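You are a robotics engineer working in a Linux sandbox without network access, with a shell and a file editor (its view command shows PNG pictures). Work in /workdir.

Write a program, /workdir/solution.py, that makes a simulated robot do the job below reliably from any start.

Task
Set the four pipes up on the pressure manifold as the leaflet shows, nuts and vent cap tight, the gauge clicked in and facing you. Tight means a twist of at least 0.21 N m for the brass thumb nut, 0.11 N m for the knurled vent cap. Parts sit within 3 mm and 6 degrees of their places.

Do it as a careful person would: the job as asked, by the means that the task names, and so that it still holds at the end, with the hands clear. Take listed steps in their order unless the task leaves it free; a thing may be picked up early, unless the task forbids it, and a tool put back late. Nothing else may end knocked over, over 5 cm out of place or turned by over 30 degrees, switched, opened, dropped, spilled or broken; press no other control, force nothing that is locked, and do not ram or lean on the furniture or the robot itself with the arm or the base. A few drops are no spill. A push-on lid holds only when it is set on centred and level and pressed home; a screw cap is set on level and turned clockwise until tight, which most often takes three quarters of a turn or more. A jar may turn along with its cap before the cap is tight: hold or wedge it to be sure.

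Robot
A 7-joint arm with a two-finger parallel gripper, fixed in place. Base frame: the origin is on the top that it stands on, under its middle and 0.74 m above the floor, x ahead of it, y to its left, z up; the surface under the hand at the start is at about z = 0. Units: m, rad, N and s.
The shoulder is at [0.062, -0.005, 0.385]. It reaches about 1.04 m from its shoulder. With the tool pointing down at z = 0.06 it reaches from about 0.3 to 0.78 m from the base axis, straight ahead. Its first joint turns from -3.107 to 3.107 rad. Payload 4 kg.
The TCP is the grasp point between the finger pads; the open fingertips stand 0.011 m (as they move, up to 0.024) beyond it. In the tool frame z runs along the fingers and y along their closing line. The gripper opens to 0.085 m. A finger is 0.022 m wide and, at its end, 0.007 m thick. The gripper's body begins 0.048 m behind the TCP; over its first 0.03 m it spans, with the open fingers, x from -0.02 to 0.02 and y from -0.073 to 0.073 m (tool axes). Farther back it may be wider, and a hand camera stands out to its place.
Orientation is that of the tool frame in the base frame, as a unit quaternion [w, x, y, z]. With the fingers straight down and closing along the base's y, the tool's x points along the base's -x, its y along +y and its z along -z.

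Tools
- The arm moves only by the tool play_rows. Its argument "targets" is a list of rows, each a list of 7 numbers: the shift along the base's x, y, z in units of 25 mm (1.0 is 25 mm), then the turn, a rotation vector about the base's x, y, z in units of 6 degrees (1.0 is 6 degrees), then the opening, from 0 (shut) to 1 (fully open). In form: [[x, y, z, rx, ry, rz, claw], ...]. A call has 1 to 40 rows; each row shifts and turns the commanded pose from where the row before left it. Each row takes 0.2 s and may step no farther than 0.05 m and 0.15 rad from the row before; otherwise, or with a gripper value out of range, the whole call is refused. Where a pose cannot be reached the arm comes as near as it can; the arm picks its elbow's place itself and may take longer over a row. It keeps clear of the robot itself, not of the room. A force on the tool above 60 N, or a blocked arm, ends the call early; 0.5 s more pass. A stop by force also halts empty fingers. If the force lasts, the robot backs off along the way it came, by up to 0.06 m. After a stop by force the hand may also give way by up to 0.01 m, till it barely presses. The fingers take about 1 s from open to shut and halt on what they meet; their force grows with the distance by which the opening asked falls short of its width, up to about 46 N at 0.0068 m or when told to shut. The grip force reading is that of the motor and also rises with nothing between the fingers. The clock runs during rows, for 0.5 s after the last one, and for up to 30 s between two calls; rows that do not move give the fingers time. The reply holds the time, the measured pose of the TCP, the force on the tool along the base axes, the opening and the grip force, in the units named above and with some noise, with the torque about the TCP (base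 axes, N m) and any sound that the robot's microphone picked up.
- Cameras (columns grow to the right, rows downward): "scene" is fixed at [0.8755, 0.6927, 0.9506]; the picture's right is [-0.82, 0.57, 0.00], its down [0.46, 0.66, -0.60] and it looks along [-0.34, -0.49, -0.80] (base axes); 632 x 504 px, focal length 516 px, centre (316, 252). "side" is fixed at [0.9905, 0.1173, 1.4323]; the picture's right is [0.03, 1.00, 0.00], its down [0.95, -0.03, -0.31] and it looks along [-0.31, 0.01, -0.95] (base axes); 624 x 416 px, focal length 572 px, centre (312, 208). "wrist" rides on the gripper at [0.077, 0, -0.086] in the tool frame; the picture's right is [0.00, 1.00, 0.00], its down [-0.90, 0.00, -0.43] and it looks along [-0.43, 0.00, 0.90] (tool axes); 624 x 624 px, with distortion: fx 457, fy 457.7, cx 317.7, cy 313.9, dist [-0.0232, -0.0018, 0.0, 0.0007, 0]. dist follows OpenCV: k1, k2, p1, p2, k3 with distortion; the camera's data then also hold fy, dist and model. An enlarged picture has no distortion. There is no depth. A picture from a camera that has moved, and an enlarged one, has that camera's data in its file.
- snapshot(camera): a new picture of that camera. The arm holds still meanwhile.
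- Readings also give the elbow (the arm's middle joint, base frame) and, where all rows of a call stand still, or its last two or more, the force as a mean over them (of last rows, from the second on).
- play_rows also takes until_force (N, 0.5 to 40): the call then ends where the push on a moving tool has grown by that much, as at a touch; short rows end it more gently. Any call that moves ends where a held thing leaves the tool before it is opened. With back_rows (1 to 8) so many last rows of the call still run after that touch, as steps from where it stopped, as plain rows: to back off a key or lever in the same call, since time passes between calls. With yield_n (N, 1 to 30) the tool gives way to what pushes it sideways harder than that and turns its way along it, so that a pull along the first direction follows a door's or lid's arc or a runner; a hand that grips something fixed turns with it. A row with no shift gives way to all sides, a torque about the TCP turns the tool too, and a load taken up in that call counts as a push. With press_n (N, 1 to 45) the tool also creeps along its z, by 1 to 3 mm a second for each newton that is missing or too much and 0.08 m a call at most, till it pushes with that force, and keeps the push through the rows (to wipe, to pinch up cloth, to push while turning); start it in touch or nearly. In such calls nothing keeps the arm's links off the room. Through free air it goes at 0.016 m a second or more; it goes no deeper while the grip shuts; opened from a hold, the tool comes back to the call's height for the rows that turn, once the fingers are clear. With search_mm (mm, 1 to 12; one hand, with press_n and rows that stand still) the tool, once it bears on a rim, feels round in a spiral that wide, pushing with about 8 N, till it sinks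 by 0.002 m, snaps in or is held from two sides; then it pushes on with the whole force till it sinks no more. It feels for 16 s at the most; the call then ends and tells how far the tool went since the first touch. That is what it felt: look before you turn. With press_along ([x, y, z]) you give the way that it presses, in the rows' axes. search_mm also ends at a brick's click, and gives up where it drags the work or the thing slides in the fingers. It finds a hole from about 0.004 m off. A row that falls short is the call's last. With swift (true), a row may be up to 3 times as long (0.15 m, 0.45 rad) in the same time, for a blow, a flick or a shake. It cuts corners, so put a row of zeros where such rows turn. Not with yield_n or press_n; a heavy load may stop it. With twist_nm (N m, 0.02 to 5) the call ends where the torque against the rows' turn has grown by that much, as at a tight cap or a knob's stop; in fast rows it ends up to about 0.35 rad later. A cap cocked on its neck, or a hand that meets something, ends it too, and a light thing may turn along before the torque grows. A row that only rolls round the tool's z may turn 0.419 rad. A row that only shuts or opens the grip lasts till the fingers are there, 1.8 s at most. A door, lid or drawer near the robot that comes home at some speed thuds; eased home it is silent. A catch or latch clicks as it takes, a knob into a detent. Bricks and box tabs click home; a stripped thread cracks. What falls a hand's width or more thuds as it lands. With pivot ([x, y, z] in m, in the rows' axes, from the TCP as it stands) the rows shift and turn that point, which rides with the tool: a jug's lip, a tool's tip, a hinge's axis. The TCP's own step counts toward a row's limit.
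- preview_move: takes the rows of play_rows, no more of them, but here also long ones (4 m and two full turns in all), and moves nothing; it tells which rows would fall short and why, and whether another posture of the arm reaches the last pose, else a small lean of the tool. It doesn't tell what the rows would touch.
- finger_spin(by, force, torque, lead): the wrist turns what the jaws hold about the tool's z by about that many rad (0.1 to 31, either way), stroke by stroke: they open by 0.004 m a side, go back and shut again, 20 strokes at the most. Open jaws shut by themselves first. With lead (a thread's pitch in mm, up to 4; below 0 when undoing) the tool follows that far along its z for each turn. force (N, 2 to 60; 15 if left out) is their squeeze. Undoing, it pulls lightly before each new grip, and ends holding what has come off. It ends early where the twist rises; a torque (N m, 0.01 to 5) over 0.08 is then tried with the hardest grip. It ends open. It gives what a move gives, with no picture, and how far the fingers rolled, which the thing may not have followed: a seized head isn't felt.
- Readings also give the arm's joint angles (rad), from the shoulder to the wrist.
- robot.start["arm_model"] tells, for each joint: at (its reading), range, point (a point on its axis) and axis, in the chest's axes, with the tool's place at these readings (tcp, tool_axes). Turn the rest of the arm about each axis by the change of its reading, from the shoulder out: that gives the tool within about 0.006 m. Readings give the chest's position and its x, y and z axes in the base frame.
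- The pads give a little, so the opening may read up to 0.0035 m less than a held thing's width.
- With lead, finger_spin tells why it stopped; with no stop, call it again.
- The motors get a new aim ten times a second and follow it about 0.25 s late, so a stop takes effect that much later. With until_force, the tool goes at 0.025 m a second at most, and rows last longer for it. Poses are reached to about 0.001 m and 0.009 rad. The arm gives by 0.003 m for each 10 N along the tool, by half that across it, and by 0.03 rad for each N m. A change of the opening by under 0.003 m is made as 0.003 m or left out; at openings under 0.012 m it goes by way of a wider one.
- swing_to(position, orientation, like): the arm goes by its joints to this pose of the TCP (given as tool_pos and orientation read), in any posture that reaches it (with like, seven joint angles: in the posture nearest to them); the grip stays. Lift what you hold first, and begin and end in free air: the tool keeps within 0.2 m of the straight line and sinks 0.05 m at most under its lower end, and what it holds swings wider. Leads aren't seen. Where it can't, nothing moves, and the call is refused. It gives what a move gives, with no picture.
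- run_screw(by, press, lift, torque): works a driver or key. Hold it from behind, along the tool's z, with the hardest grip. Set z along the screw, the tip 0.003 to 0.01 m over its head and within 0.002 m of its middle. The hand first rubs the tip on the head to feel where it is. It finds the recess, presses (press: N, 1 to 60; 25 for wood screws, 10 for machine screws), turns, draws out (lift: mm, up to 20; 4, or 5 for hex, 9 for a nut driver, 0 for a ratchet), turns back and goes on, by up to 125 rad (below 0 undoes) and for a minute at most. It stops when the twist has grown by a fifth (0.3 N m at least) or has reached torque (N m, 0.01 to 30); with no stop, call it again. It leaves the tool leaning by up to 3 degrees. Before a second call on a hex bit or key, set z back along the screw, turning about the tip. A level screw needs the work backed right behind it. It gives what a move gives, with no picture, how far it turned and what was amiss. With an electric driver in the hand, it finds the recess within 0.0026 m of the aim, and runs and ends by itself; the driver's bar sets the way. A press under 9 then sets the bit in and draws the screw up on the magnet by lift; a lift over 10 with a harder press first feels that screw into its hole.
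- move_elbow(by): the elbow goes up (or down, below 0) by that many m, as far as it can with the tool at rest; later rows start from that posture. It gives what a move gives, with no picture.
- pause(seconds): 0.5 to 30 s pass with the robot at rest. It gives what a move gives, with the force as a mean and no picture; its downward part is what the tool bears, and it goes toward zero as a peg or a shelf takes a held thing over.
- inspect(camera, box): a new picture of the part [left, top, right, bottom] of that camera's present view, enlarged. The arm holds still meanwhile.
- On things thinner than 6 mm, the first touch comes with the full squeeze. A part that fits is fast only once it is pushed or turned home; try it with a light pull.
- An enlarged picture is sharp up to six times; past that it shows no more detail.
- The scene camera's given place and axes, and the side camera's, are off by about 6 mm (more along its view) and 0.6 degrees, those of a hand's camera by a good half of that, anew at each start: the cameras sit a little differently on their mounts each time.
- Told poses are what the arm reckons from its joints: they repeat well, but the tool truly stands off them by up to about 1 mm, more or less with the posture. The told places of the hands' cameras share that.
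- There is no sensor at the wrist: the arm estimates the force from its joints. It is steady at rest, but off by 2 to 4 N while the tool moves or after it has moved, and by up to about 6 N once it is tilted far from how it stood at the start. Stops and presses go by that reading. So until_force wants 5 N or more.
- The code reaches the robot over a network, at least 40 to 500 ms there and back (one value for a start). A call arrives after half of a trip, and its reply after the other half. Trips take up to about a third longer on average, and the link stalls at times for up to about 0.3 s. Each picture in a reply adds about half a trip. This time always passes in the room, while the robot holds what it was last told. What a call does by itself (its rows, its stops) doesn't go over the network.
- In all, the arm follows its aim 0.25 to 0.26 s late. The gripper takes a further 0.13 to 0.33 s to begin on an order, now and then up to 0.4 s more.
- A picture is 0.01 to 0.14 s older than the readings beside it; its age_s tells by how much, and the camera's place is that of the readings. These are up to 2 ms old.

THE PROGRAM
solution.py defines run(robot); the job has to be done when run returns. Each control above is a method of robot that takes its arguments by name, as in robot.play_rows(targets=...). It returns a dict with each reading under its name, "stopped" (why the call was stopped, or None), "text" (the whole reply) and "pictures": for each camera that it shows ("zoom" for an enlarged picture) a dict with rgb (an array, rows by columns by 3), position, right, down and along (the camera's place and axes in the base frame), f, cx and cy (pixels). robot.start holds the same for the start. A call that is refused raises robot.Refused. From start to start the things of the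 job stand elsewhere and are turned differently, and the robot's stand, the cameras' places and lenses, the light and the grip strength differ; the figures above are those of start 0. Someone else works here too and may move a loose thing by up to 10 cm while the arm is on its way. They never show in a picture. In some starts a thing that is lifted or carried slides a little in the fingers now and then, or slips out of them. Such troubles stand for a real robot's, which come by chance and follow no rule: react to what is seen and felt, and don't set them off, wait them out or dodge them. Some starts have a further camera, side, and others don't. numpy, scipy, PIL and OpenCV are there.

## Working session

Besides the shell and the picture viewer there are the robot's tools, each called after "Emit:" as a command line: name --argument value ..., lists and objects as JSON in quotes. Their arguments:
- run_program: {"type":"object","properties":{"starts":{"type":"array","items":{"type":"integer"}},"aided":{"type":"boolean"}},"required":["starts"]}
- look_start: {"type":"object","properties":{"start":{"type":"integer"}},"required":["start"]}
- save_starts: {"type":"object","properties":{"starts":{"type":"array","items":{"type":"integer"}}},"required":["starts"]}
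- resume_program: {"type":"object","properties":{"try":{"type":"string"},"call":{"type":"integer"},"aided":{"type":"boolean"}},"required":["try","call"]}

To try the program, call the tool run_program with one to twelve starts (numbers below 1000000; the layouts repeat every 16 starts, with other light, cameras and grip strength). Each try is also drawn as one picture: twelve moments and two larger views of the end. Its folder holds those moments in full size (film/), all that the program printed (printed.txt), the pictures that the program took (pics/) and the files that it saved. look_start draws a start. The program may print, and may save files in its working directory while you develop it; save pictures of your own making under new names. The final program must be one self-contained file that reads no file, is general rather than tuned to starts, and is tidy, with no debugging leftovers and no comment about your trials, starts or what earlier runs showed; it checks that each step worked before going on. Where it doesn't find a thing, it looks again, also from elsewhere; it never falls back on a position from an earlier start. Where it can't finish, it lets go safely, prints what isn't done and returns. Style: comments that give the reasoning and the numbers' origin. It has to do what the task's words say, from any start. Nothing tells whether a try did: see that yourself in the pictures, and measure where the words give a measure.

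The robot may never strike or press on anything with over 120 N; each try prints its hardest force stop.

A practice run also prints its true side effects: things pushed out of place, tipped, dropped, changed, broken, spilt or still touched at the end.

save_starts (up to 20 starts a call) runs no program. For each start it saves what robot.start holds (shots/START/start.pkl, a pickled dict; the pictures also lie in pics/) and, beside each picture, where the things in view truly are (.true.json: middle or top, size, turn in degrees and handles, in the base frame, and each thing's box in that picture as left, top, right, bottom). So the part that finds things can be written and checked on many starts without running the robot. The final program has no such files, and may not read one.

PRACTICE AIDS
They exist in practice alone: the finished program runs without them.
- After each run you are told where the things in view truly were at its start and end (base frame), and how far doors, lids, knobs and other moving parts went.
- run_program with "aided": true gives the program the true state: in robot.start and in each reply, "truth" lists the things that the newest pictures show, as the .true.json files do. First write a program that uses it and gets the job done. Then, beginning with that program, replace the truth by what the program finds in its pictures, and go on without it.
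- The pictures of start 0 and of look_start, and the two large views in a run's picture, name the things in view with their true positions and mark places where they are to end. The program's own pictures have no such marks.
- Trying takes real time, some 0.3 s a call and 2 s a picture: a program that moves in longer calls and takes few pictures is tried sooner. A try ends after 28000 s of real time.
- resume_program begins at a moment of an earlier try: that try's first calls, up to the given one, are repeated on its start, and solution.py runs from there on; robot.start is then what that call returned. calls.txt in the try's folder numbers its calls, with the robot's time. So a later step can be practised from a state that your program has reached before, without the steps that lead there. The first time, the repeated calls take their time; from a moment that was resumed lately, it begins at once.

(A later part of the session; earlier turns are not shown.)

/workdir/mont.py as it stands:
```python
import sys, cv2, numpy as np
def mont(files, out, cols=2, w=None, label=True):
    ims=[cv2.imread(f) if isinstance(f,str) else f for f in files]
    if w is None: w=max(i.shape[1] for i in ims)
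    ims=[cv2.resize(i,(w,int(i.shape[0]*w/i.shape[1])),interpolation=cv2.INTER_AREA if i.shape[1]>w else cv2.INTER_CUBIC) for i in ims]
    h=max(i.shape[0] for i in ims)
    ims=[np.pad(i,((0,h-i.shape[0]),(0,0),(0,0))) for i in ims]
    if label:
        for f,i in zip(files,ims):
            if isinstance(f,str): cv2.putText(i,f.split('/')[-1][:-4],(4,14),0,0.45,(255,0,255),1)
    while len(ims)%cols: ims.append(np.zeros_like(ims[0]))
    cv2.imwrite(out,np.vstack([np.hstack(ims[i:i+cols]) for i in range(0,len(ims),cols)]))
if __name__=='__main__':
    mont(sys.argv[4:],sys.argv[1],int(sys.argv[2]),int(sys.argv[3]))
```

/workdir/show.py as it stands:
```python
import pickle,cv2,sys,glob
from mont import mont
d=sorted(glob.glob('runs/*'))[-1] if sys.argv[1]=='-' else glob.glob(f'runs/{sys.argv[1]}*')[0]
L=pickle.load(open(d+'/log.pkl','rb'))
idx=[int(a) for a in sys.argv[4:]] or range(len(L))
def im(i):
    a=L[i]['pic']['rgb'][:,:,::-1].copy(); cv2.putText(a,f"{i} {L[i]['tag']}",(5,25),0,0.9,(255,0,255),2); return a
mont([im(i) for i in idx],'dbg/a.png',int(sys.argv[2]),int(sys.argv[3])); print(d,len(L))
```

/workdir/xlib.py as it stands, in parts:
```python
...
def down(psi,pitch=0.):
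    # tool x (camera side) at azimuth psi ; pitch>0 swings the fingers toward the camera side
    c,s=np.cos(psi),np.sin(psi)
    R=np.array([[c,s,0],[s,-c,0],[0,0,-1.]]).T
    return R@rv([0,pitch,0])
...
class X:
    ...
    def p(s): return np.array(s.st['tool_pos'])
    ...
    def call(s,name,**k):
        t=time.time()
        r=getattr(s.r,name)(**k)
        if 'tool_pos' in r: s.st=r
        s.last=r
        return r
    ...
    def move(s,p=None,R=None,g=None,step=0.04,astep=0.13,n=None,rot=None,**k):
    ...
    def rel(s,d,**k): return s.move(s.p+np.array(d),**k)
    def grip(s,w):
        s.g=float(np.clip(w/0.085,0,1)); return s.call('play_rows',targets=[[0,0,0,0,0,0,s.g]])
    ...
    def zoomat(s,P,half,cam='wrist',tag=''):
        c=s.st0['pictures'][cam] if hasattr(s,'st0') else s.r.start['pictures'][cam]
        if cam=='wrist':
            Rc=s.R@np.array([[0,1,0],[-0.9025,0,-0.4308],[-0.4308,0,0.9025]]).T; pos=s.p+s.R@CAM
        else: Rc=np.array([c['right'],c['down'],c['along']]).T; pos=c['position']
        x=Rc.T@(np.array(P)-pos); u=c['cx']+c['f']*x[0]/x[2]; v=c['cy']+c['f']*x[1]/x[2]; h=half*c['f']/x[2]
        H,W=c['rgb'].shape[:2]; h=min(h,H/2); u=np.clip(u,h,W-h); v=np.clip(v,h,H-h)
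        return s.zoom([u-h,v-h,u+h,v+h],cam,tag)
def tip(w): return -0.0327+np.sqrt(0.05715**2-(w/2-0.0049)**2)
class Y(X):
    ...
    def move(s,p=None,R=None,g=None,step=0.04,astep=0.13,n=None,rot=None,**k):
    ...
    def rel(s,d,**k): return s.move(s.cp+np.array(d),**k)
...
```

View /workdir/dbg/a.png

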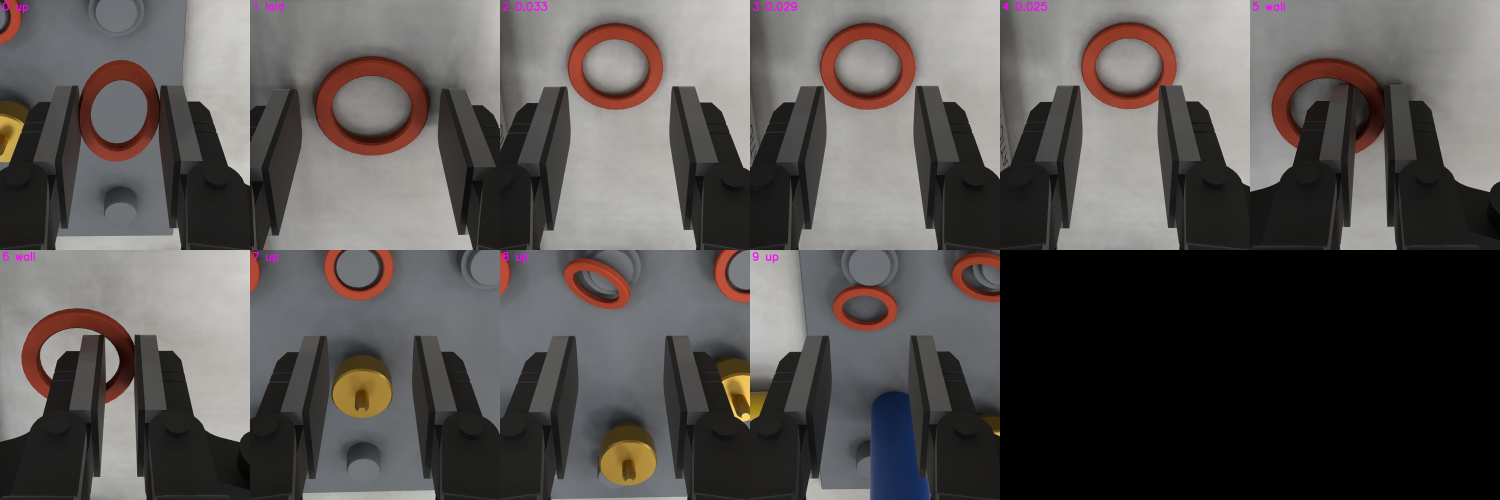

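```bash
cd /workdir && cat > solution.py <<'E'
import sys; sys.path.insert(0,'/workdir')
from xlib import *
def run(robot):
    x=Y(robot); t0=time.time(); D=np.radians
    x.move([0.5,-0.07,0.30]); x.move(rot=[0,0,np.pi])
    def z(tag): x.zoomat(x.p-[0,0,0.019],0.04,tag=tag)
    for i,(gx,zz) in enumerate(((0.6051,0.041),(0.5351,0.0395),(0.4651,0.038),(0.3951,0.036))):
        c=[gx,0.0148]
        for k in range(3):
            x.move([*c,0.08],down(D(90)),g=0.045/0.085); x.move([*c,zz],step=0.005); f0=np.array(x.st['force'])
            x.grip(0); df=np.array(x.st['force'])-f0; p=x.p; w0=x.st['grip_width']
            x.rel([0,0,0.12],n=1,swift=True); w1=x.st['grip_width']; x.call('pause',seconds=2); z(f'{zz} {k}')
            print(zz,k,np.round(p*1e3,1),np.round(df,1),w0,w1,x.st['grip_width'],x.st['gripper_force'])
            if not 0.015<x.st['grip_width']<0.02:
                x.move([0.62,0.015,0.15]); x.move([0.62,0.2+0.05*i,0.15]); x.move([0.62,0.2+0.05*i,0.05]); x.grip(0.045); x.move([0.62,0.2+0.05*i,0.15]); x.move([0.62,0.015,0.15]); break
            x.move([*c,0.06]); x.move([*c,0.050],step=0.004)
            x.call('play_rows',targets=[[0,0,0,0,0,0,w/0.085] for w in np.arange(0.018,0.043,0.003)]); x.g=0.042/0.085
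            z('back')
E
```

```text
(no output)
```

Emit:
run_program --starts '[0]' --aided true

```text
start 0: the program ran to its end; ended at 99 s after 60 calls; force stops 0; side effects: none; picture: runs/014_start0/film.png
truly, at the start (base frame, m): pressure manifold middle [0.507, 0.24, 0.077], turned 90.0 degrees; flat gasket middle [0.605, 0.015, 0.022], turned 90.0 degrees; blue test pipe middle [0.41, -0.096, 0.053], turned 16.0 degrees; brass stopper middle [0.648, -0.236, 0.02], turned 160.0 degrees; flat gasket middle [0.535, 0.015, 0.022], turned 90.0 degrees; green test pipe middle [0.429, -0.226, 0.045], turned 55.0 degrees; brass stopper middle [0.535, -0.06, 0.028], turned 90.0 degrees; flat gasket middle [0.465, 0.015, 0.022], turned 90.0 degrees; black test pipe middle [0.514, -0.256, 0.045], turned 76.0 degrees; brass stopper middle [0.473, -0.11, 0.028], turned 39.0 degrees; flat gasket middle [0.395, 0.015, 0.022], turned 90.0 degrees; yellow test pipe middle [0.289, -0.096, 0.015], turned 92.0 degrees; brass stopper middle [0.616, 0.118, 0.02], turned -135.0 degrees; clamp yoke middle [0.526, 0.494, 0.025], turned -178.0 degrees; brass thumb nut middle [0.534, 0.412, 0.008], turned -18.0 degrees; brass thumb nut middle [0.53, 0.545, 0.016], turned -176.0 degrees
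truly, at the end (base frame, m): pressure manifold middle [0.507, 0.24, 0.077], turned 90.0 degrees; flat gasket middle [0.619, -0.029, 0.01], turned 37.0 degrees; blue test pipe middle [0.431, -0.187, 0.015], turned 136.0 degrees; brass stopper middle [0.648, -0.236, 0.02], turned 160.0 degrees; flat gasket middle [0.58, 0.002, 0.016], turned 88.0 degrees; green test pipe middle [0.429, -0.232, 0.045], turned 63.0 degrees; brass stopper middle [0.58, -0.089, 0.028], turned 70.0 degrees; flat gasket middle [0.468, 0.026, 0.018], turned 88.0 degrees; black test pipe middle [0.521, -0.27, 0.045], turned 66.0 degrees; brass stopper middle [0.472, -0.245, 0.018], turned -112.0 degrees; flat gasket middle [0.449, 0.02, 0.016], turned 85.0 degrees; yellow test pipe middle [0.289, -0.096, 0.015], turned 92.0 degrees; brass stopper middle [0.616, 0.118, 0.02], turned -135.0 degrees; clamp yoke middle [0.526, 0.494, 0.025], turned -178.0 degrees; brass thumb nut middle [0.534, 0.412, 0.008], turned -18.0 degrees; brass thumb nut middle [0.53, 0.545, 0.016], turned -176.0 degrees
0.041 0 [605.   14.   41.2] [0.  0.  0.2] 0.0369 0.0025 0.0 34.8
0.0395 0 [535.2  14.8  39.6] [-0.1  0.   0.2] 0.0369 0.0 0.0 37.4
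0.038 0 [464.9  14.9  37.8] [ 0.1 -0.1  0.4] 0.0369 0.0173 0.0173 45.7
0.038 1 [464.5  14.9  37.9] [-1.   0.4  1.8] 0.03 0.0279 0.0279 46.2
0.036 0 [395.1  15.4  36.1] [0.1 0.  0. ] 0.0 0.0 0.0 32.7
```

```bash
cd /workdir && python show.py - 6 250
```

```text
runs/014_start0 6
```

View /workdir/dbg/a.png

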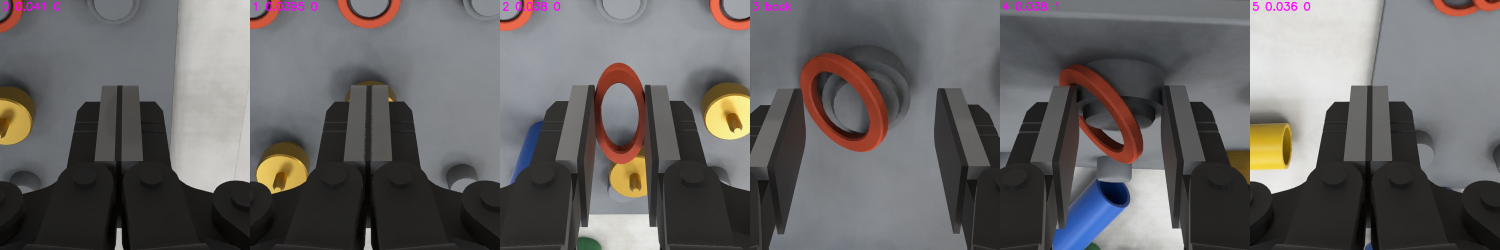

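```bash
cd /workdir && cat > solution.py <<'E'
import sys; sys.path.insert(0,'/workdir')
from xlib import *
def run(robot):
    x=Y(robot); t0=time.time(); D=np.radians
    x.move([0.5,-0.07,0.30]); x.move(rot=[0,0,np.pi])
    def z(tag): x.zoomat(x.p-[0,0,0.019],0.03,tag=tag)
    def s(): return f"({x.p[2]*1e3:.1f} {x.st['grip_width']*1e3:.1f} {x.st['gripper_force']} {x.st['force'][2]})"
    for i,(gx,zz,sq,up) in enumerate(((0.6051,0.0425,0.033,0.0045),(0.5351,0.0425,0.031,0.0045),(0.4651,0.0425,0.029,0.0045),(0.3951,0.0425,0.032,0.003))):
        c=[gx,0.0148]
        x.move([*c,0.08],down(D(90)),g=0.045/0.085); x.move([*c,zz],step=0.005); f0=np.array(x.st['force'])
        x.grip(sq); df=np.array(x.st['force'])-f0; o=[str(np.round(x.p[:2]*1e3,1)),str(np.round(df,1)),s()]
        x.rel([0,0,up],step=0.0005); o+=['up',s()]
        for k in range(3): x.call('pause',seconds=0.5); o.append(s())
        z(f'{sq} up')
        x.call('play_rows',targets=[[0,0,0.0004/0.025,0,0,0,w/0.085] for w in np.arange(sq-0.003,0.008,-0.003)]); x.g=0.009/0.085; x.cp[2]+=0.003; o+=['shut',s()]; z('shut')
        x.rel([0,0,0.02],step=0.002); o+=['lift',s()]; x.call('pause',seconds=3); o.append(s()); z('lift')
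        print(sq,*o)
        x.move([gx,0.015,0.12]); x.move([0.62,0.015,0.12]); x.move([0.62,0.2+0.05*i,0.12]); x.move([0.62,0.2+0.05*i,0.035]); print(s()); x.grip(0.045); x.move([0.62,0.2+0.05*i,0.12]); x.move([0.62,0.015,0.12])
E
```

```text
(no output)
```

Emit:
run_program --starts '[16]' --aided true

```text
start 16: the program ran to its end; ended at 161 s after 82 calls; force stops 1, the hardest at 60 N; side effects: none; picture: runs/015_start16/film.png
truly, at the start (base frame, m): pressure manifold middle [0.507, 0.239, 0.077], turned 90.0 degrees; flat gasket middle [0.605, 0.015, 0.022], turned 90.0 degrees; blue test pipe middle [0.41, -0.096, 0.053], turned 16.0 degrees; brass stopper middle [0.647, -0.236, 0.02], turned 160.0 degrees; flat gasket middle [0.535, 0.015, 0.022], turned 90.0 degrees; green test pipe middle [0.429, -0.226, 0.045], turned 55.0 degrees; brass stopper middle [0.535, -0.06, 0.028], turned 90.0 degrees; flat gasket middle [0.465, 0.015, 0.022], turned 90.0 degrees; black test pipe middle [0.514, -0.256, 0.045], turned 76.0 degrees; brass stopper middle [0.473, -0.11, 0.028], turned 39.0 degrees; flat gasket middle [0.395, 0.015, 0.022], turned 90.0 degrees; yellow test pipe middle [0.289, -0.096, 0.015], turned 92.0 degrees; brass stopper middle [0.616, 0.118, 0.02], turned -135.0 degrees; clamp yoke middle [0.527, 0.493, 0.025], turned -178.0 degrees; brass thumb nut middle [0.534, 0.412, 0.008], turned -18.0 degrees; brass thumb nut middle [0.53, 0.545, 0.016], turned -176.0 degrees
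truly, at the end (base frame, m): pressure manifold middle [0.507, 0.239, 0.077], turned 90.0 degrees; flat gasket middle [0.613, 0.013, 0.02], turned 84.0 degrees; blue test pipe middle [0.409, -0.094, 0.053], turned 15.0 degrees; brass stopper middle [0.647, -0.236, 0.02], turned 160.0 degrees; flat gasket middle [0.613, 0.251, 0.002], turned 85.0 degrees; green test pipe middle [0.429, -0.226, 0.045], turned 55.0 degrees; brass stopper middle [0.534, -0.059, 0.028], turned 90.0 degrees; flat gasket middle [0.619, 0.3, 0.002], turned 90.0 degrees; black test pipe middle [0.514, -0.256, 0.045], turned 76.0 degrees; brass stopper middle [0.473, -0.107, 0.028], turned 39.0 degrees; flat gasket middle [0.391, -0.053, 0.01], turned 0.0 degrees; yellow test pipe middle [0.289, -0.096, 0.015], turned 92.0 degrees; brass stopper middle [0.616, 0.118, 0.02], turned -135.0 degrees; clamp yoke middle [0.527, 0.493, 0.025], turned -178.0 degrees; brass thumb nut middle [0.534, 0.412, 0.008], turned -18.0 degrees; brass thumb nut middle [0.53, 0.545, 0.016], turned -176.0 degrees
0.033 [605.1  14.8] [0.  0.  0.2] (42.4 36.7 14.0 3.9) up (46.0 35.5 7.8 1.4) (46.1 36.7 13.8 1.5) (46.1 36.7 13.7 1.3) (46.1 36.7 13.5 1.3) shut (51.8 22.7 0.6 6.5) lift (67.7 9.5 0.1 -0.2) (67.6 9.5 0.1 -0.3)
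(33.7 9.5 0.0 -0.3)
0.031 [534.7  14.9] [-0.1  0.1 -0.4] (41.2 36.7 21.6 3.1) up (45.4 34.5 10.8 0.4) (45.4 36.5 18.8 0.3) (45.9 30.5 0.1 0.8) (45.9 30.5 0.0 0.8) shut (48.4 15.2 0.4 3.5) lift (68.1 10.0 4.6 -1.2) (67.9 10.0 4.6 -1.2)
(36.8 10.7 6.3 7.5)
0.029 [464.3  14.8] [ 0.  -0.3  0.2] (40.5 36.7 36.4 2.8) up (44.0 26.5 1.8 1.4) (44.0 30.0 1.2 0.9) (43.9 29.5 0.5 0.8) (43.9 29.5 0.7 0.8) shut (44.8 23.5 35.8 -1.8) lift (68.2 17.3 36.6 -0.3) (68.1 17.3 35.8 -0.2)
(34.9 17.3 36.5 1.2)
0.032 [394.5  14.8] [0.2 0.3 0.1] (41.2 36.7 17.4 2.0) up (44.5 34.8 8.1 -0.3) (44.3 36.7 17.5 -0.2) (44.3 36.7 18.2 -0.2) (44.3 36.7 18.1 -0.2) shut (48.4 11.5 0.0 0.6) lift (68.0 8.5 0.0 0.0) (67.8 8.5 0.1 0.0)
(35.1 8.5 0.1 2.5)
```

```bash
cd /workdir && python show.py - 6 250
```

```text
runs/015_start16 12
```

View /workdir/dbg/a.png

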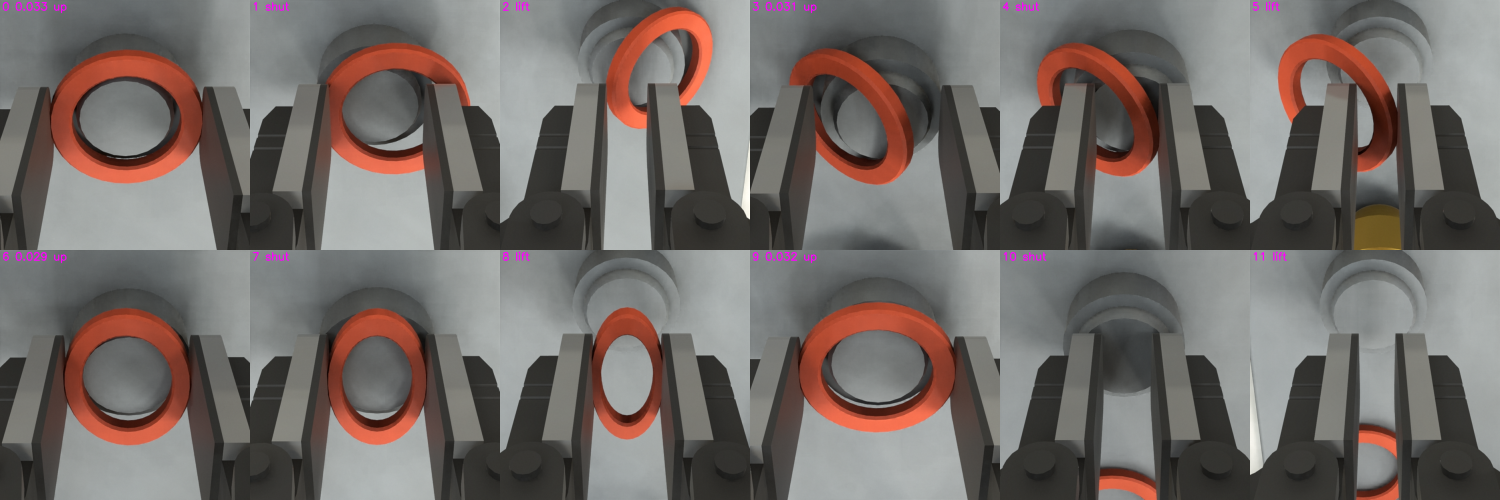

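```bash
cd /workdir && cat >> xlib.py <<'E'
def fine(x,p,R=None,tol=0.0004,n=4):
    # closed-loop settle on the measured position
    p=np.array(p); x.move(p,R,step=0.004)
    for k in range(n):
        e=p-x.p
        if np.abs(e).max()<tol: break
        x.move(x.cp+0.7*e,n=2)
    return x.p-p
def things(x,name): return [t for t in (x.last.get('truth') or []) if name in t['name']]
E
cat > solution.py <<'E'
import sys; sys.path.insert(0,'/workdir')
from xlib import *
def run(robot):
    x=Y(robot); t0=time.time(); D=np.radians
    x.move([0.5,-0.07,0.30]); x.move(rot=[0,0,np.pi])
    rng=np.random.default_rng(int(abs(robot.start['pictures']['scene']['position'][0])*1e5))
    res=[]
    for i,gx in enumerate((0.6051,0.5351,0.4651,0.3951)):
        c=np.array([gx,0.0148])
        for k in range(5):
            zz=rng.choice([0.0405,0.042,0.043]); v=rng.choice([0.004,0.01,0.02])
            x.move([*c,0.07],down(D(90)),g=0.045/0.085); x.move([*c,0.05]); fine(x,[*c,zz])
            x.grip(0); p=x.p; w0=x.st['grip_width']
            if w0<0.035: x.grip(0.045); x.move([*c,0.07]); break
            x.rel([0,0,0.04],step=v*1.001); x.call('pause',seconds=1); w=x.st['grip_width']
            x.zoomat(x.p-[0,0,0.019],0.04,tag=f'{zz} {v}')
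            res.append(f'{zz*1e3:.1f}/{v*5e3:.0f}:{w*1e3:.0f}')
            if w<0.002: x.grip(0.045); continue
            if not 0.015<w<0.02:
                x.move([gx,0.015,0.15]);x.move([0.62,0.015,0.15]); x.move([0.62,0.2+0.05*i,0.15]); x.move([0.62,0.2+0.05*i,0.06]); x.grip(0.045); x.move([0.62,0.2+0.05*i,0.15]); x.move([0.62,0.015,0.15]); break
            x.move([*c,0.06]); fine(x,[*c,0.050])
            x.call('play_rows',targets=[[0,0,0,0,0,0,w/0.085] for w in np.arange(0.018,0.043,0.003)]); x.g=0.042/0.085
            x.zoomat(x.p-[0,0,0.019],0.04,tag='back')
            g=[t for t in things(x,'gasket') if np.hypot(*(np.array(t['centre'][:2])-c))<0.003 and t['tilt']<3]
            if not g: x.move([*c,0.07]); res.append('x'); break
    print(*res)
E
```

```text
(no output)
```

Emit:
run_program --starts '[0,16,32,48]' --aided true

```text
start 0: the program ran to its end; ended at 87 s after 66 calls; force stops 1, the hardest at 60 N; side effects: none; picture: runs/016_start0/film.png
truly, at the start (base frame, m): pressure manifold middle [0.507, 0.24, 0.077], turned 90.0 degrees; flat gasket middle [0.605, 0.015, 0.022], turned 90.0 degrees; blue test pipe middle [0.41, -0.096, 0.053], turned 16.0 degrees; brass stopper middle [0.648, -0.236, 0.02], turned 160.0 degrees; flat gasket middle [0.535, 0.015, 0.022], turned 90.0 degrees; green test pipe middle [0.429, -0.226, 0.045], turned 55.0 degrees; brass stopper middle [0.535, -0.06, 0.028], turned 90.0 degrees; flat gasket middle [0.465, 0.015, 0.022], turned 90.0 degrees; black test pipe middle [0.514, -0.256, 0.045], turned 76.0 degrees; brass stopper middle [0.473, -0.11, 0.028], turned 39.0 degrees; flat gasket middle [0.395, 0.015, 0.022], turned 90.0 degrees; yellow test pipe middle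 [0.289, -0.096, 0.015], turned 92.0 degrees; brass stopper middle [0.616, 0.118, 0.02], turned -135.0 degrees; clamp yoke middle [0.526, 0.494, 0.025], turned -178.0 degrees; brass thumb nut middle [0.534, 0.412, 0.008], turned -18.0 degrees; brass thumb nut middle [0.53, 0.545, 0.016], turned -176.0 degrees
truly, at the end (base frame, m): pressure manifold middle [0.507, 0.24, 0.077], turned 90.0 degrees; flat gasket middle [0.62, 0.199, 0.019], turned 90.0 degrees; blue test pipe middle [0.41, -0.096, 0.053], turned 16.0 degrees; brass stopper middle [0.648, -0.236, 0.02], turned 160.0 degrees; flat gasket middle [0.52, 0.015, 0.02], turned 84.0 degrees; green test pipe middle [0.429, -0.226, 0.045], turned 55.0 degrees; brass stopper middle [0.535, -0.06, 0.028], turned 90.0 degrees; flat gasket middle [0.456, 0.015, 0.02], turned 84.0 degrees; black test pipe middle [0.514, -0.256, 0.045], turned 76.0 degrees; brass stopper middle [0.474, -0.109, 0.028], turned 40.0 degrees; flat gasket middle [0.62, 0.349, 0.019], turned 90.0 degrees; yellow test pipe middle [0.289, -0.096, 0.015], turned 92.0 degrees; brass stopper middle [0.616, 0.118, 0.02], turned -135.0 degrees; clamp yoke middle [0.526, 0.494, 0.025], turned -178.0 degrees; brass thumb nut middle [0.534, 0.412, 0.008], turned -18.0 degrees; brass thumb nut middle [0.53, 0.545, 0.016], turned -176.0 degrees
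40.5/50:4 40.5/100:0 40.5/20:17 x 42.0/50:4

start 16: the program ran to its end; ended at 108 s after 61 calls; force stops 0; side effects: none; picture: runs/016_start16/film.png
truly, at the start (base frame, m): pressure manifold middle [0.507, 0.239, 0.077], turned 90.0 degrees; flat gasket middle [0.605, 0.015, 0.022], turned 90.0 degrees; blue test pipe middle [0.41, -0.096, 0.053], turned 16.0 degrees; brass stopper middle [0.647, -0.236, 0.02], turned 160.0 degrees; flat gasket middle [0.535, 0.015, 0.022], turned 90.0 degrees; green test pipe middle [0.429, -0.226, 0.045], turned 55.0 degrees; brass stopper middle [0.535, -0.06, 0.028], turned 90.0 degrees; flat gasket middle [0.465, 0.015, 0.022], turned 90.0 degrees; black test pipe middle [0.514, -0.256, 0.045], turned 76.0 degrees; brass stopper middle [0.473, -0.11, 0.028], turned 39.0 degrees; flat gasket middle [0.395, 0.015, 0.022], turned 90.0 degrees; yellow test pipe middle [0.289, -0.096, 0.015], turned 92.0 degrees; brass stopper middle [0.616, 0.118, 0.02], turned -135.0 degrees; clamp yoke middle [0.527, 0.493, 0.025], turned -178.0 degrees; brass thumb nut middle [0.534, 0.412, 0.008], turned -18.0 degrees; brass thumb nut middle [0.53, 0.545, 0.016], turned -176.0 degrees
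truly, at the end (base frame, m): pressure manifold middle [0.507, 0.239, 0.077], turned 90.0 degrees; flat gasket middle [0.62, 0.203, 0.019], turned 90.0 degrees; blue test pipe middle [0.41, -0.096, 0.053], turned 16.0 degrees; brass stopper middle [0.647, -0.236, 0.02], turned 160.0 degrees; flat gasket middle [0.618, 0.274, 0.019], turned 90.0 degrees; green test pipe middle [0.429, -0.226, 0.045], turned 55.0 degrees; brass stopper middle [0.535, -0.06, 0.028], turned 90.0 degrees; flat gasket middle [0.591, 0.328, 0.002], turned -34.0 degrees; black test pipe middle [0.514, -0.256, 0.045], turned 76.0 degrees; brass stopper middle [0.473, -0.11, 0.028], turned 39.0 degrees; flat gasket middle [0.641, 0.35, 0.002], turned 91.0 degrees; yellow test pipe middle [0.289, -0.096, 0.015], turned 92.0 degrees; brass stopper middle [0.616, 0.118, 0.02], turned -135.0 degrees; clamp yoke middle [0.527, 0.493, 0.025], turned -178.0 degrees; brass thumb nut middle [0.534, 0.412, 0.008], turned -18.0 degrees; brass thumb nut middle [0.53, 0.545, 0.016], turned -176.0 degrees
42.0/100:4 42.0/100:4 40.5/100:4 43.0/50:4

start 32: the program crashed; ended at 9 s after 6 calls; force stops 0; side effects: none; picture: runs/016_start32/film.png
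truly, at the start (base frame, m): pressure manifold middle [0.507, 0.239, 0.077], turned 90.0 degrees; flat gasket middle [0.605, 0.015, 0.022], turned 90.0 degrees; blue test pipe middle [0.41, -0.096, 0.053], turned 16.0 degrees; brass stopper middle [0.647, -0.236, 0.02], turned 160.0 degrees; flat gasket middle [0.535, 0.015, 0.022], turned 90.0 degrees; green test pipe middle [0.429, -0.226, 0.045], turned 55.0 degrees; brass stopper middle [0.535, -0.06, 0.028], turned 90.0 degrees; flat gasket middle [0.465, 0.015, 0.022], turned 90.0 degrees; black test pipe middle [0.514, -0.256, 0.045], turned 76.0 degrees; brass stopper middle [0.473, -0.11, 0.028], turned 39.0 degrees; flat gasket middle [0.395, 0.015, 0.022], turned 90.0 degrees; yellow test pipe middle [0.289, -0.096, 0.015], turned 92.0 degrees; brass stopper middle [0.616, 0.118, 0.02], turned -135.0 degrees; clamp yoke middle [0.527, 0.493, 0.025], turned -178.0 degrees; brass thumb nut middle [0.534, 0.412, 0.008], turned -18.0 degrees; brass thumb nut middle [0.53, 0.545, 0.016], turned -176.0 degrees
truly, at the end (base frame, m): pressure manifold middle [0.507, 0.239, 0.077], turned 90.0 degrees; flat gasket middle [0.605, 0.015, 0.022], turned 90.0 degrees; blue test pipe middle [0.41, -0.096, 0.053], turned 16.0 degrees; brass stopper middle [0.647, -0.236, 0.02], turned 160.0 degrees; flat gasket middle [0.535, 0.015, 0.022], turned 90.0 degrees; green test pipe middle [0.429, -0.226, 0.045], turned 55.0 degrees; brass stopper middle [0.535, -0.06, 0.028], turned 90.0 degrees; flat gasket middle [0.465, 0.015, 0.022], turned 90.0 degrees; black test pipe middle [0.514, -0.256, 0.045], turned 76.0 degrees; brass stopper middle [0.473, -0.11, 0.028], turned 39.0 degrees; flat gasket middle [0.395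, 0.015, 0.022], turned 90.0 degrees; yellow test pipe middle [0.289, -0.096, 0.015], turned 92.0 degrees; brass stopper middle [0.616, 0.118, 0.02], turned -135.0 degrees; clamp yoke middle [0.527, 0.493, 0.025], turned -178.0 degrees; brass thumb nut middle [0.534, 0.412, 0.008], turned -18.0 degrees; brass thumb nut middle [0.53, 0.545, 0.016], turned -176.0 degrees
Traceback (most recent call last):
  File "solution.py", line 12, in run
    x.move([*c,0.07],down(D(90)),g=0.045/0.085); x.move([*c,0.05]); fine(x,[*c,zz])
                                                                    ~~~~^^^^^^^^^^^
  File "/workdir/xlib.py", line 92, in fine
    x.move(x.cp+0.7*e,n=2)
    ~~~~~~^^^^^^^^^^^^^^^^
  File "/workdir/xlib.py", line 77, in move
    r=s.call('play_rows',targets=[row]*min(n,40),**k); n-=40
  File "/workdir/xlib.py", line 28, in call
    r=getattr(s.r,name)(**k)
Refused: row 1 steps farther than a row can; nothing moved

start 48: the program ran to its end; ended at 68 s after 46 calls; force stops 0; side effects: hm plug on the floor; picture: runs/016_start48/film.png
truly, at the start (base frame, m): pressure manifold middle [0.507, 0.239, 0.077], turned 90.0 degrees; flat gasket middle [0.605, 0.015, 0.022], turned 90.0 degrees; blue test pipe middle [0.41, -0.096, 0.053], turned 16.0 degrees; brass stopper middle [0.647, -0.236, 0.02], turned 160.0 degrees; flat gasket middle [0.535, 0.015, 0.022], turned 90.0 degrees; green test pipe middle [0.429, -0.226, 0.045], turned 55.0 degrees; brass stopper middle [0.535, -0.06, 0.028], turned 90.0 degrees; flat gasket middle [0.465, 0.015, 0.022], turned 90.0 degrees; black test pipe middle [0.514, -0.256, 0.045], turned 76.0 degrees; brass stopper middle [0.473, -0.11, 0.028], turned 39.0 degrees; flat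 gasket middle [0.395, 0.015, 0.022], turned 90.0 degrees; yellow test pipe middle [0.289, -0.096, 0.015], turned 92.0 degrees; brass stopper middle [0.616, 0.118, 0.02], turned -135.0 degrees; clamp yoke middle [0.527, 0.493, 0.025], turned -178.0 degrees; brass thumb nut middle [0.534, 0.412, 0.008], turned -18.0 degrees; brass thumb nut middle [0.53, 0.545, 0.016], turned -176.0 degrees
truly, at the end (base frame, m): pressure manifold middle [0.507, 0.239, 0.077], turned 90.0 degrees; flat gasket middle [0.622, 0.219, 0.019], turned 90.0 degrees; blue test pipe middle [0.443, -0.053, 0.027], turned 167.0 degrees; brass stopper middle [0.647, -0.236, 0.02], turned 160.0 degrees; flat gasket middle [0.564, 0.0, 0.01], turned 110.0 degrees; green test pipe middle [0.429, -0.226, 0.045], turned 55.0 degrees; brass stopper middle [0.581, -0.111, 0.024], turned 1.0 degrees; flat gasket middle [0.458, -0.001, 0.019], turned 154.0 degrees; black test pipe middle [0.514, -0.256, 0.045], turned 76.0 degrees; brass stopper middle [0.852, -0.311, -0.722], turned 68.0 degrees; flat gasket middle [0.422, 0.119, 0.002], turned 83.0 degrees; yellow test pipe middle [0.289, -0.096, 0.015], turned 92.0 degrees; brass stopper middle [0.616, 0.118, 0.02], turned -135.0 degrees; clamp yoke middle [0.527, 0.493, 0.025], turned -178.0 degrees; brass thumb nut middle [0.534, 0.412, 0.008], turned -18.0 degrees; brass thumb nut middle [0.53, 0.545, 0.016], turned -176.0 degrees
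43.0/50:4
```

```bash
cd /workdir && cut -c1-170 runs/016_start48/calls.txt | head -30; python -c "
import pickle
L=pickle.load(open('runs/016_start48/log.pkl','rb'))
for l in L: print(l['q'],l['p'],l['R'].round(2).tolist())"
```

```text
1 1.3 s play_rows
2 7.0 s play_rows
3 10.3 s play_rows
4 11.2 s play_rows
5 12.3 s play_rows
6 13.9 s play_rows
7 15.4 s play_rows
8 17.2 s pause
9 17.4 s inspect
10 18.8 s play_rows
11 19.8 s play_rows
12 21.5 s play_rows
13 22.8 s play_rows
14 24.4 s play_rows
15 25.7 s play_rows
16 27.4 s play_rows
17 28.7 s play_rows
18 29.6 s play_rows
19 31.0 s play_rows
20 32.1 s play_rows
21 33.2 s play_rows
22 34.4 s play_rows
23 35.5 s play_rows
24 37.0 s play_rows
25 38.3 s play_rows
26 39.2 s play_rows
27 40.3 s play_rows
28 41.3 s play_rows
29 42.9 s play_rows
30 44.0 s play_rows
[-0.178, 0.986, -0.365, 1.48, 0.452, 0.757, 1.203] [0.6054 0.0148 0.083 ] [[0.0, 1.0, 0.0], [1.0, 0.0, -0.0], [-0.0, 0.0, -1.0]]
```

View /workdir/runs/016_start48/film.png

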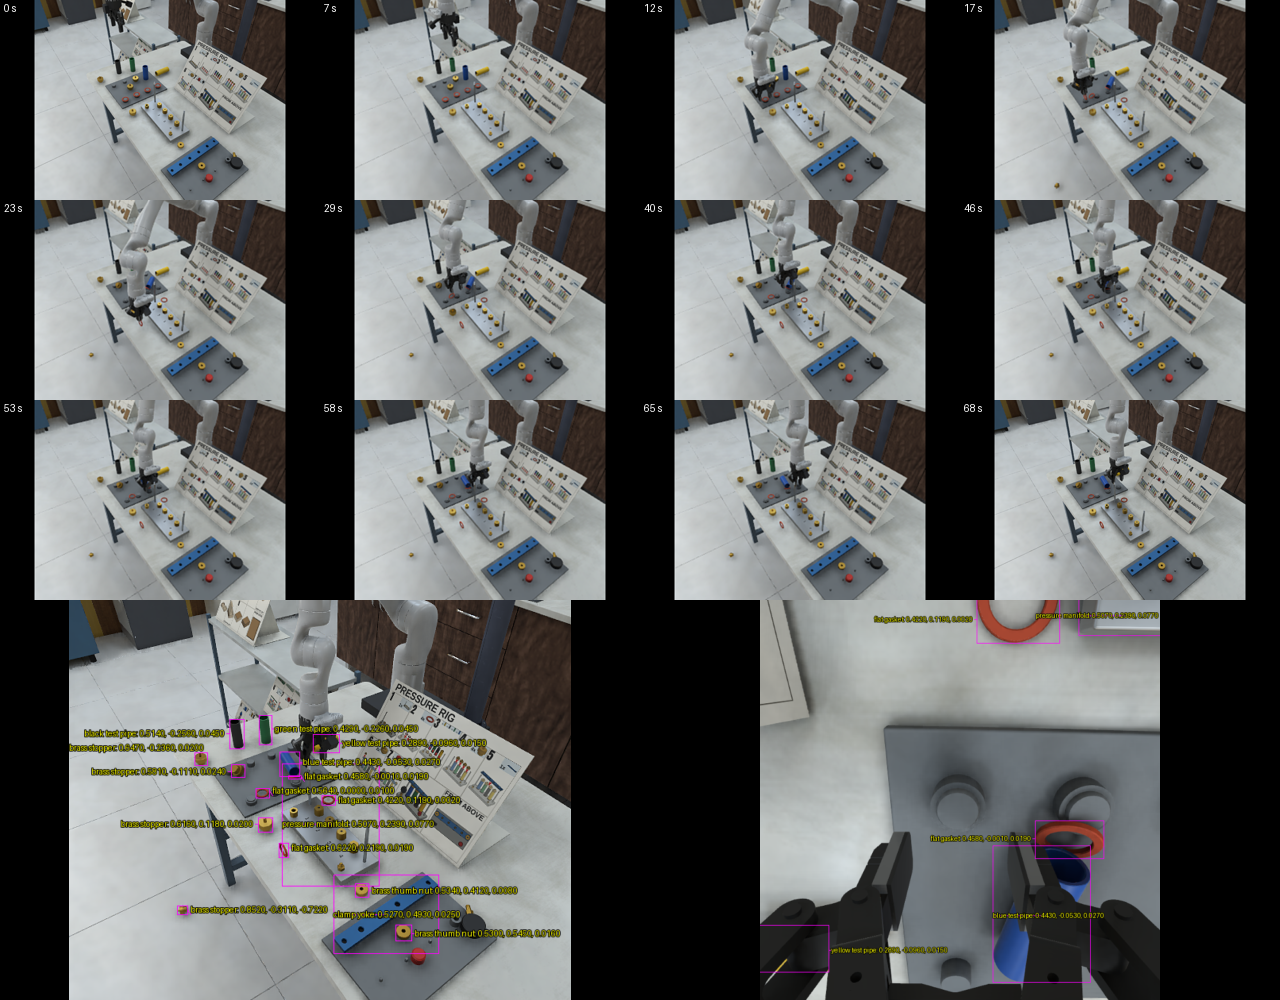

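```bash
cd /workdir
cat >> xlib.py <<'E'
def unwind(x):
    x.move([0.5,-0.07,0.30]); q7=x.st['joint angles'][6]
    x.move(rot=[0,0,np.pi if q7<0 else -np.pi])
E
cat > solution.py <<'E'
import sys; sys.path.insert(0,'/workdir')
from xlib import *
def run(robot):
    x=Y(robot); D=np.radians; unwind(x)
    def s(t): print(t,np.round(x.p*1e3,1),x.st['grip_width'],'F',x.st['force'],(x.st['stopped'] or '')[:45])
    def z(tag): x.zoomat([gx,0.025,0.02],0.04,tag=tag)
    cy=0.0148
    # 1, 2: closed fingers, narrow side
    for gx,dy in ((0.6051,0.002),(0.4651,0.005)):
        t=tip(0); y0=cy-0.011
        x.move([gx,y0-0.021,0.07],down(D(90)),g=0); fine(x,[gx,y0-0.020,0.016+t]); s('start')
        x.rel([0,0.003,0],step=0.001); s('touch'); z('touch')
        x.rel([0,dy,0.009],step=0.001); s('lift'); z('lift')
        x.rel([0,0.012,0],step=0.002); s('push'); z('push')
        x.rel([0,0.012,0],step=0.002); s('push'); z('push')
        x.rel([0,0.012,0],step=0.002); s('push'); z('push')
        x.rel([0,-0.02,0.03]); z('end')
    # 3: pad face, along the row
    gx=0.3951; w=0.07; t=tip(w)
    x.move([gx,cy,0.08],g=w/0.085); x0=gx-w/2+0.0185   # right finger (+x side) pushes toward -x
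    fine(x,[x0+0.002,cy,0.016+t]); s('start')
    x.rel([-0.0035,0,0],step=0.001); s('touch'); z('touch')
    x.rel([-0.003,0,0.009],step=0.001); s('lift'); z('lift')
    for k in range(3): x.rel([-0.012,0,0],step=0.002); s('push'); z('push')
    x.rel([0.02,0,0.04]); z('end')
    # 4: press the overhang and drag
    gx=0.5351; t=tip(0); y0=cy-0.011
    x.move([gx,y0-0.016,0.08],g=0); fine(x,[gx,y0-0.016,0.025+t]); s('start'); z('start')
    x.rel([0,0,-0.002],step=0.001); s('press'); z('press')
    x.rel([0,-0.001,-0.002],step=0.001); s('press'); z('press')
    x.rel([0,-0.005,-0.004],step=0.001); s('press'); z('press')
    x.rel([0,-0.008,-0.004],step=0.001); s('press'); z('press')
    x.rel([0,0,0.04]); z('end')
E
```

```text
(no output)
```

Emit:
run_program --starts '[0]' --aided true

```text
start 0: the program ran to its end; ended at 78 s after 66 calls; force stops 0; side effects: none; picture: runs/017_start0/film.png
truly, at the start (base frame, m): pressure manifold middle [0.507, 0.24, 0.077], turned 90.0 degrees; flat gasket middle [0.605, 0.015, 0.022], turned 90.0 degrees; blue test pipe middle [0.41, -0.096, 0.053], turned 16.0 degrees; brass stopper middle [0.648, -0.236, 0.02], turned 160.0 degrees; flat gasket middle [0.535, 0.015, 0.022], turned 90.0 degrees; green test pipe middle [0.429, -0.226, 0.045], turned 55.0 degrees; brass stopper middle [0.535, -0.06, 0.028], turned 90.0 degrees; flat gasket middle [0.465, 0.015, 0.022], turned 90.0 degrees; black test pipe middle [0.514, -0.256, 0.045], turned 76.0 degrees; brass stopper middle [0.473, -0.11, 0.028], turned 39.0 degrees; flat gasket middle [0.395, 0.015, 0.022], turned 90.0 degrees; yellow test pipe middle [0.289, -0.096, 0.015], turned 92.0 degrees; brass stopper middle [0.616,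 0.118, 0.02], turned -135.0 degrees; clamp yoke middle [0.526, 0.494, 0.025], turned -178.0 degrees; brass thumb nut middle [0.534, 0.412, 0.008], turned -18.0 degrees; brass thumb nut middle [0.53, 0.545, 0.016], turned -176.0 degrees
truly, at the end (base frame, m): pressure manifold middle [0.507, 0.24, 0.077], turned 90.0 degrees; flat gasket middle [0.604, 0.02, 0.022], turned 93.0 degrees; blue test pipe middle [0.409, -0.093, 0.053], turned 16.0 degrees; brass stopper middle [0.648, -0.236, 0.02], turned 160.0 degrees; flat gasket middle [0.534, 0.019, 0.022], turned 90.0 degrees; green test pipe middle [0.429, -0.226, 0.045], turned 55.0 degrees; brass stopper middle [0.534, -0.056, 0.028], turned 90.0 degrees; flat gasket middle [0.464, 0.02, 0.022], turned 91.0 degrees; black test pipe middle [0.514, -0.256, 0.045], turned 76.0 degrees; brass stopper middle [0.472, -0.106, 0.028], turned 39.0 degrees; flat gasket middle [0.385, 0.043, 0.018], turned 14.0 degrees; yellow test pipe middle [0.289, -0.096, 0.015], turned 92.0 degrees; brass stopper middle [0.616, 0.118, 0.02], turned -135.0 degrees; clamp yoke middle [0.526, 0.494, 0.025], turned -178.0 degrees; brass thumb nut middle [0.534, 0.412, 0.008], turned -18.0 degrees; brass thumb nut middle [0.53, 0.545, 0.016], turned -176.0 degrees
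start [605.3 -16.1  39.9] 0.0 F [1.6, 0.1, 0.4] 
touch [605.2 -13.2  40.2] 0.0 F [1.7, -0.6, 0.4] 
lift [605.3 -10.7  49.7] 0.0 F [1.8, 0.6, -1.0] 
push [605.5   1.5  49.5] 0.0 F [1.7, 0.2, -0.8] 
push [605.6  13.7  49.2] 0.0 F [2.1, -0.3, -0.7] 
push [605.6  24.8  49.3] 0.0 F [0.8, -0.9, -0.6] 
start [465.1 -15.9  40.4] 0.0 F [0.4, 1.4, -0.3] 
touch [464.5 -12.9  40.4] 0.0 F [1.1, 1.3, -0.7] 
lift [465.   -7.2  49.3] 0.0 F [0.7, -0.1, -0.2] 
push [464.5   4.9  48.7] 0.0 F [1.6, -0.4, -0.2] 
push [464.9  16.8  49.4] 0.0 F [1.5, 0.1, -0.8] 
push [464.9  28.1  49.3] 0.0 F [0.4, 0.2, 0.0] 
start [380.2  14.6  32.5] 0.0709 F [1.1, 0.2, -1.2] 
touch [376.6  15.2  32.5] 0.0709 F [1.0, 0.0, -0.9] 
lift [374.3  15.2  41.3] 0.0709 F [0.4, 0.7, -0.3] 
push [361.1  15.1  41.4] 0.0709 F [0.9, 0.5, 0.8] 
push [350.   15.1  41.7] 0.0709 F [1.1, 0.1, -0.1] 
push [337.7  15.4  41.5] 0.0709 F [-0.7, -0.2, 0.0] 
start [535.3 -13.1  49.4] 0.0 F [1.0, -1.4, 0.1] 
press [534.7 -13.2  46.8] 0.0 F [1.3, -2.3, -0.2] 
press [534.7 -13.2  45. ] 0.0 F [2.2, -2.0, 0.1] 
press [535.3 -18.9  40.6] 0.0 F [1.9, -1.4, -0.4] 
press [534.7 -26.2  37.3] 0.0 F [2.2, -0.9, -0.5]
```

```bash
cd /workdir && python show.py - 6 250
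```

```text
runs/017_start0 24
```

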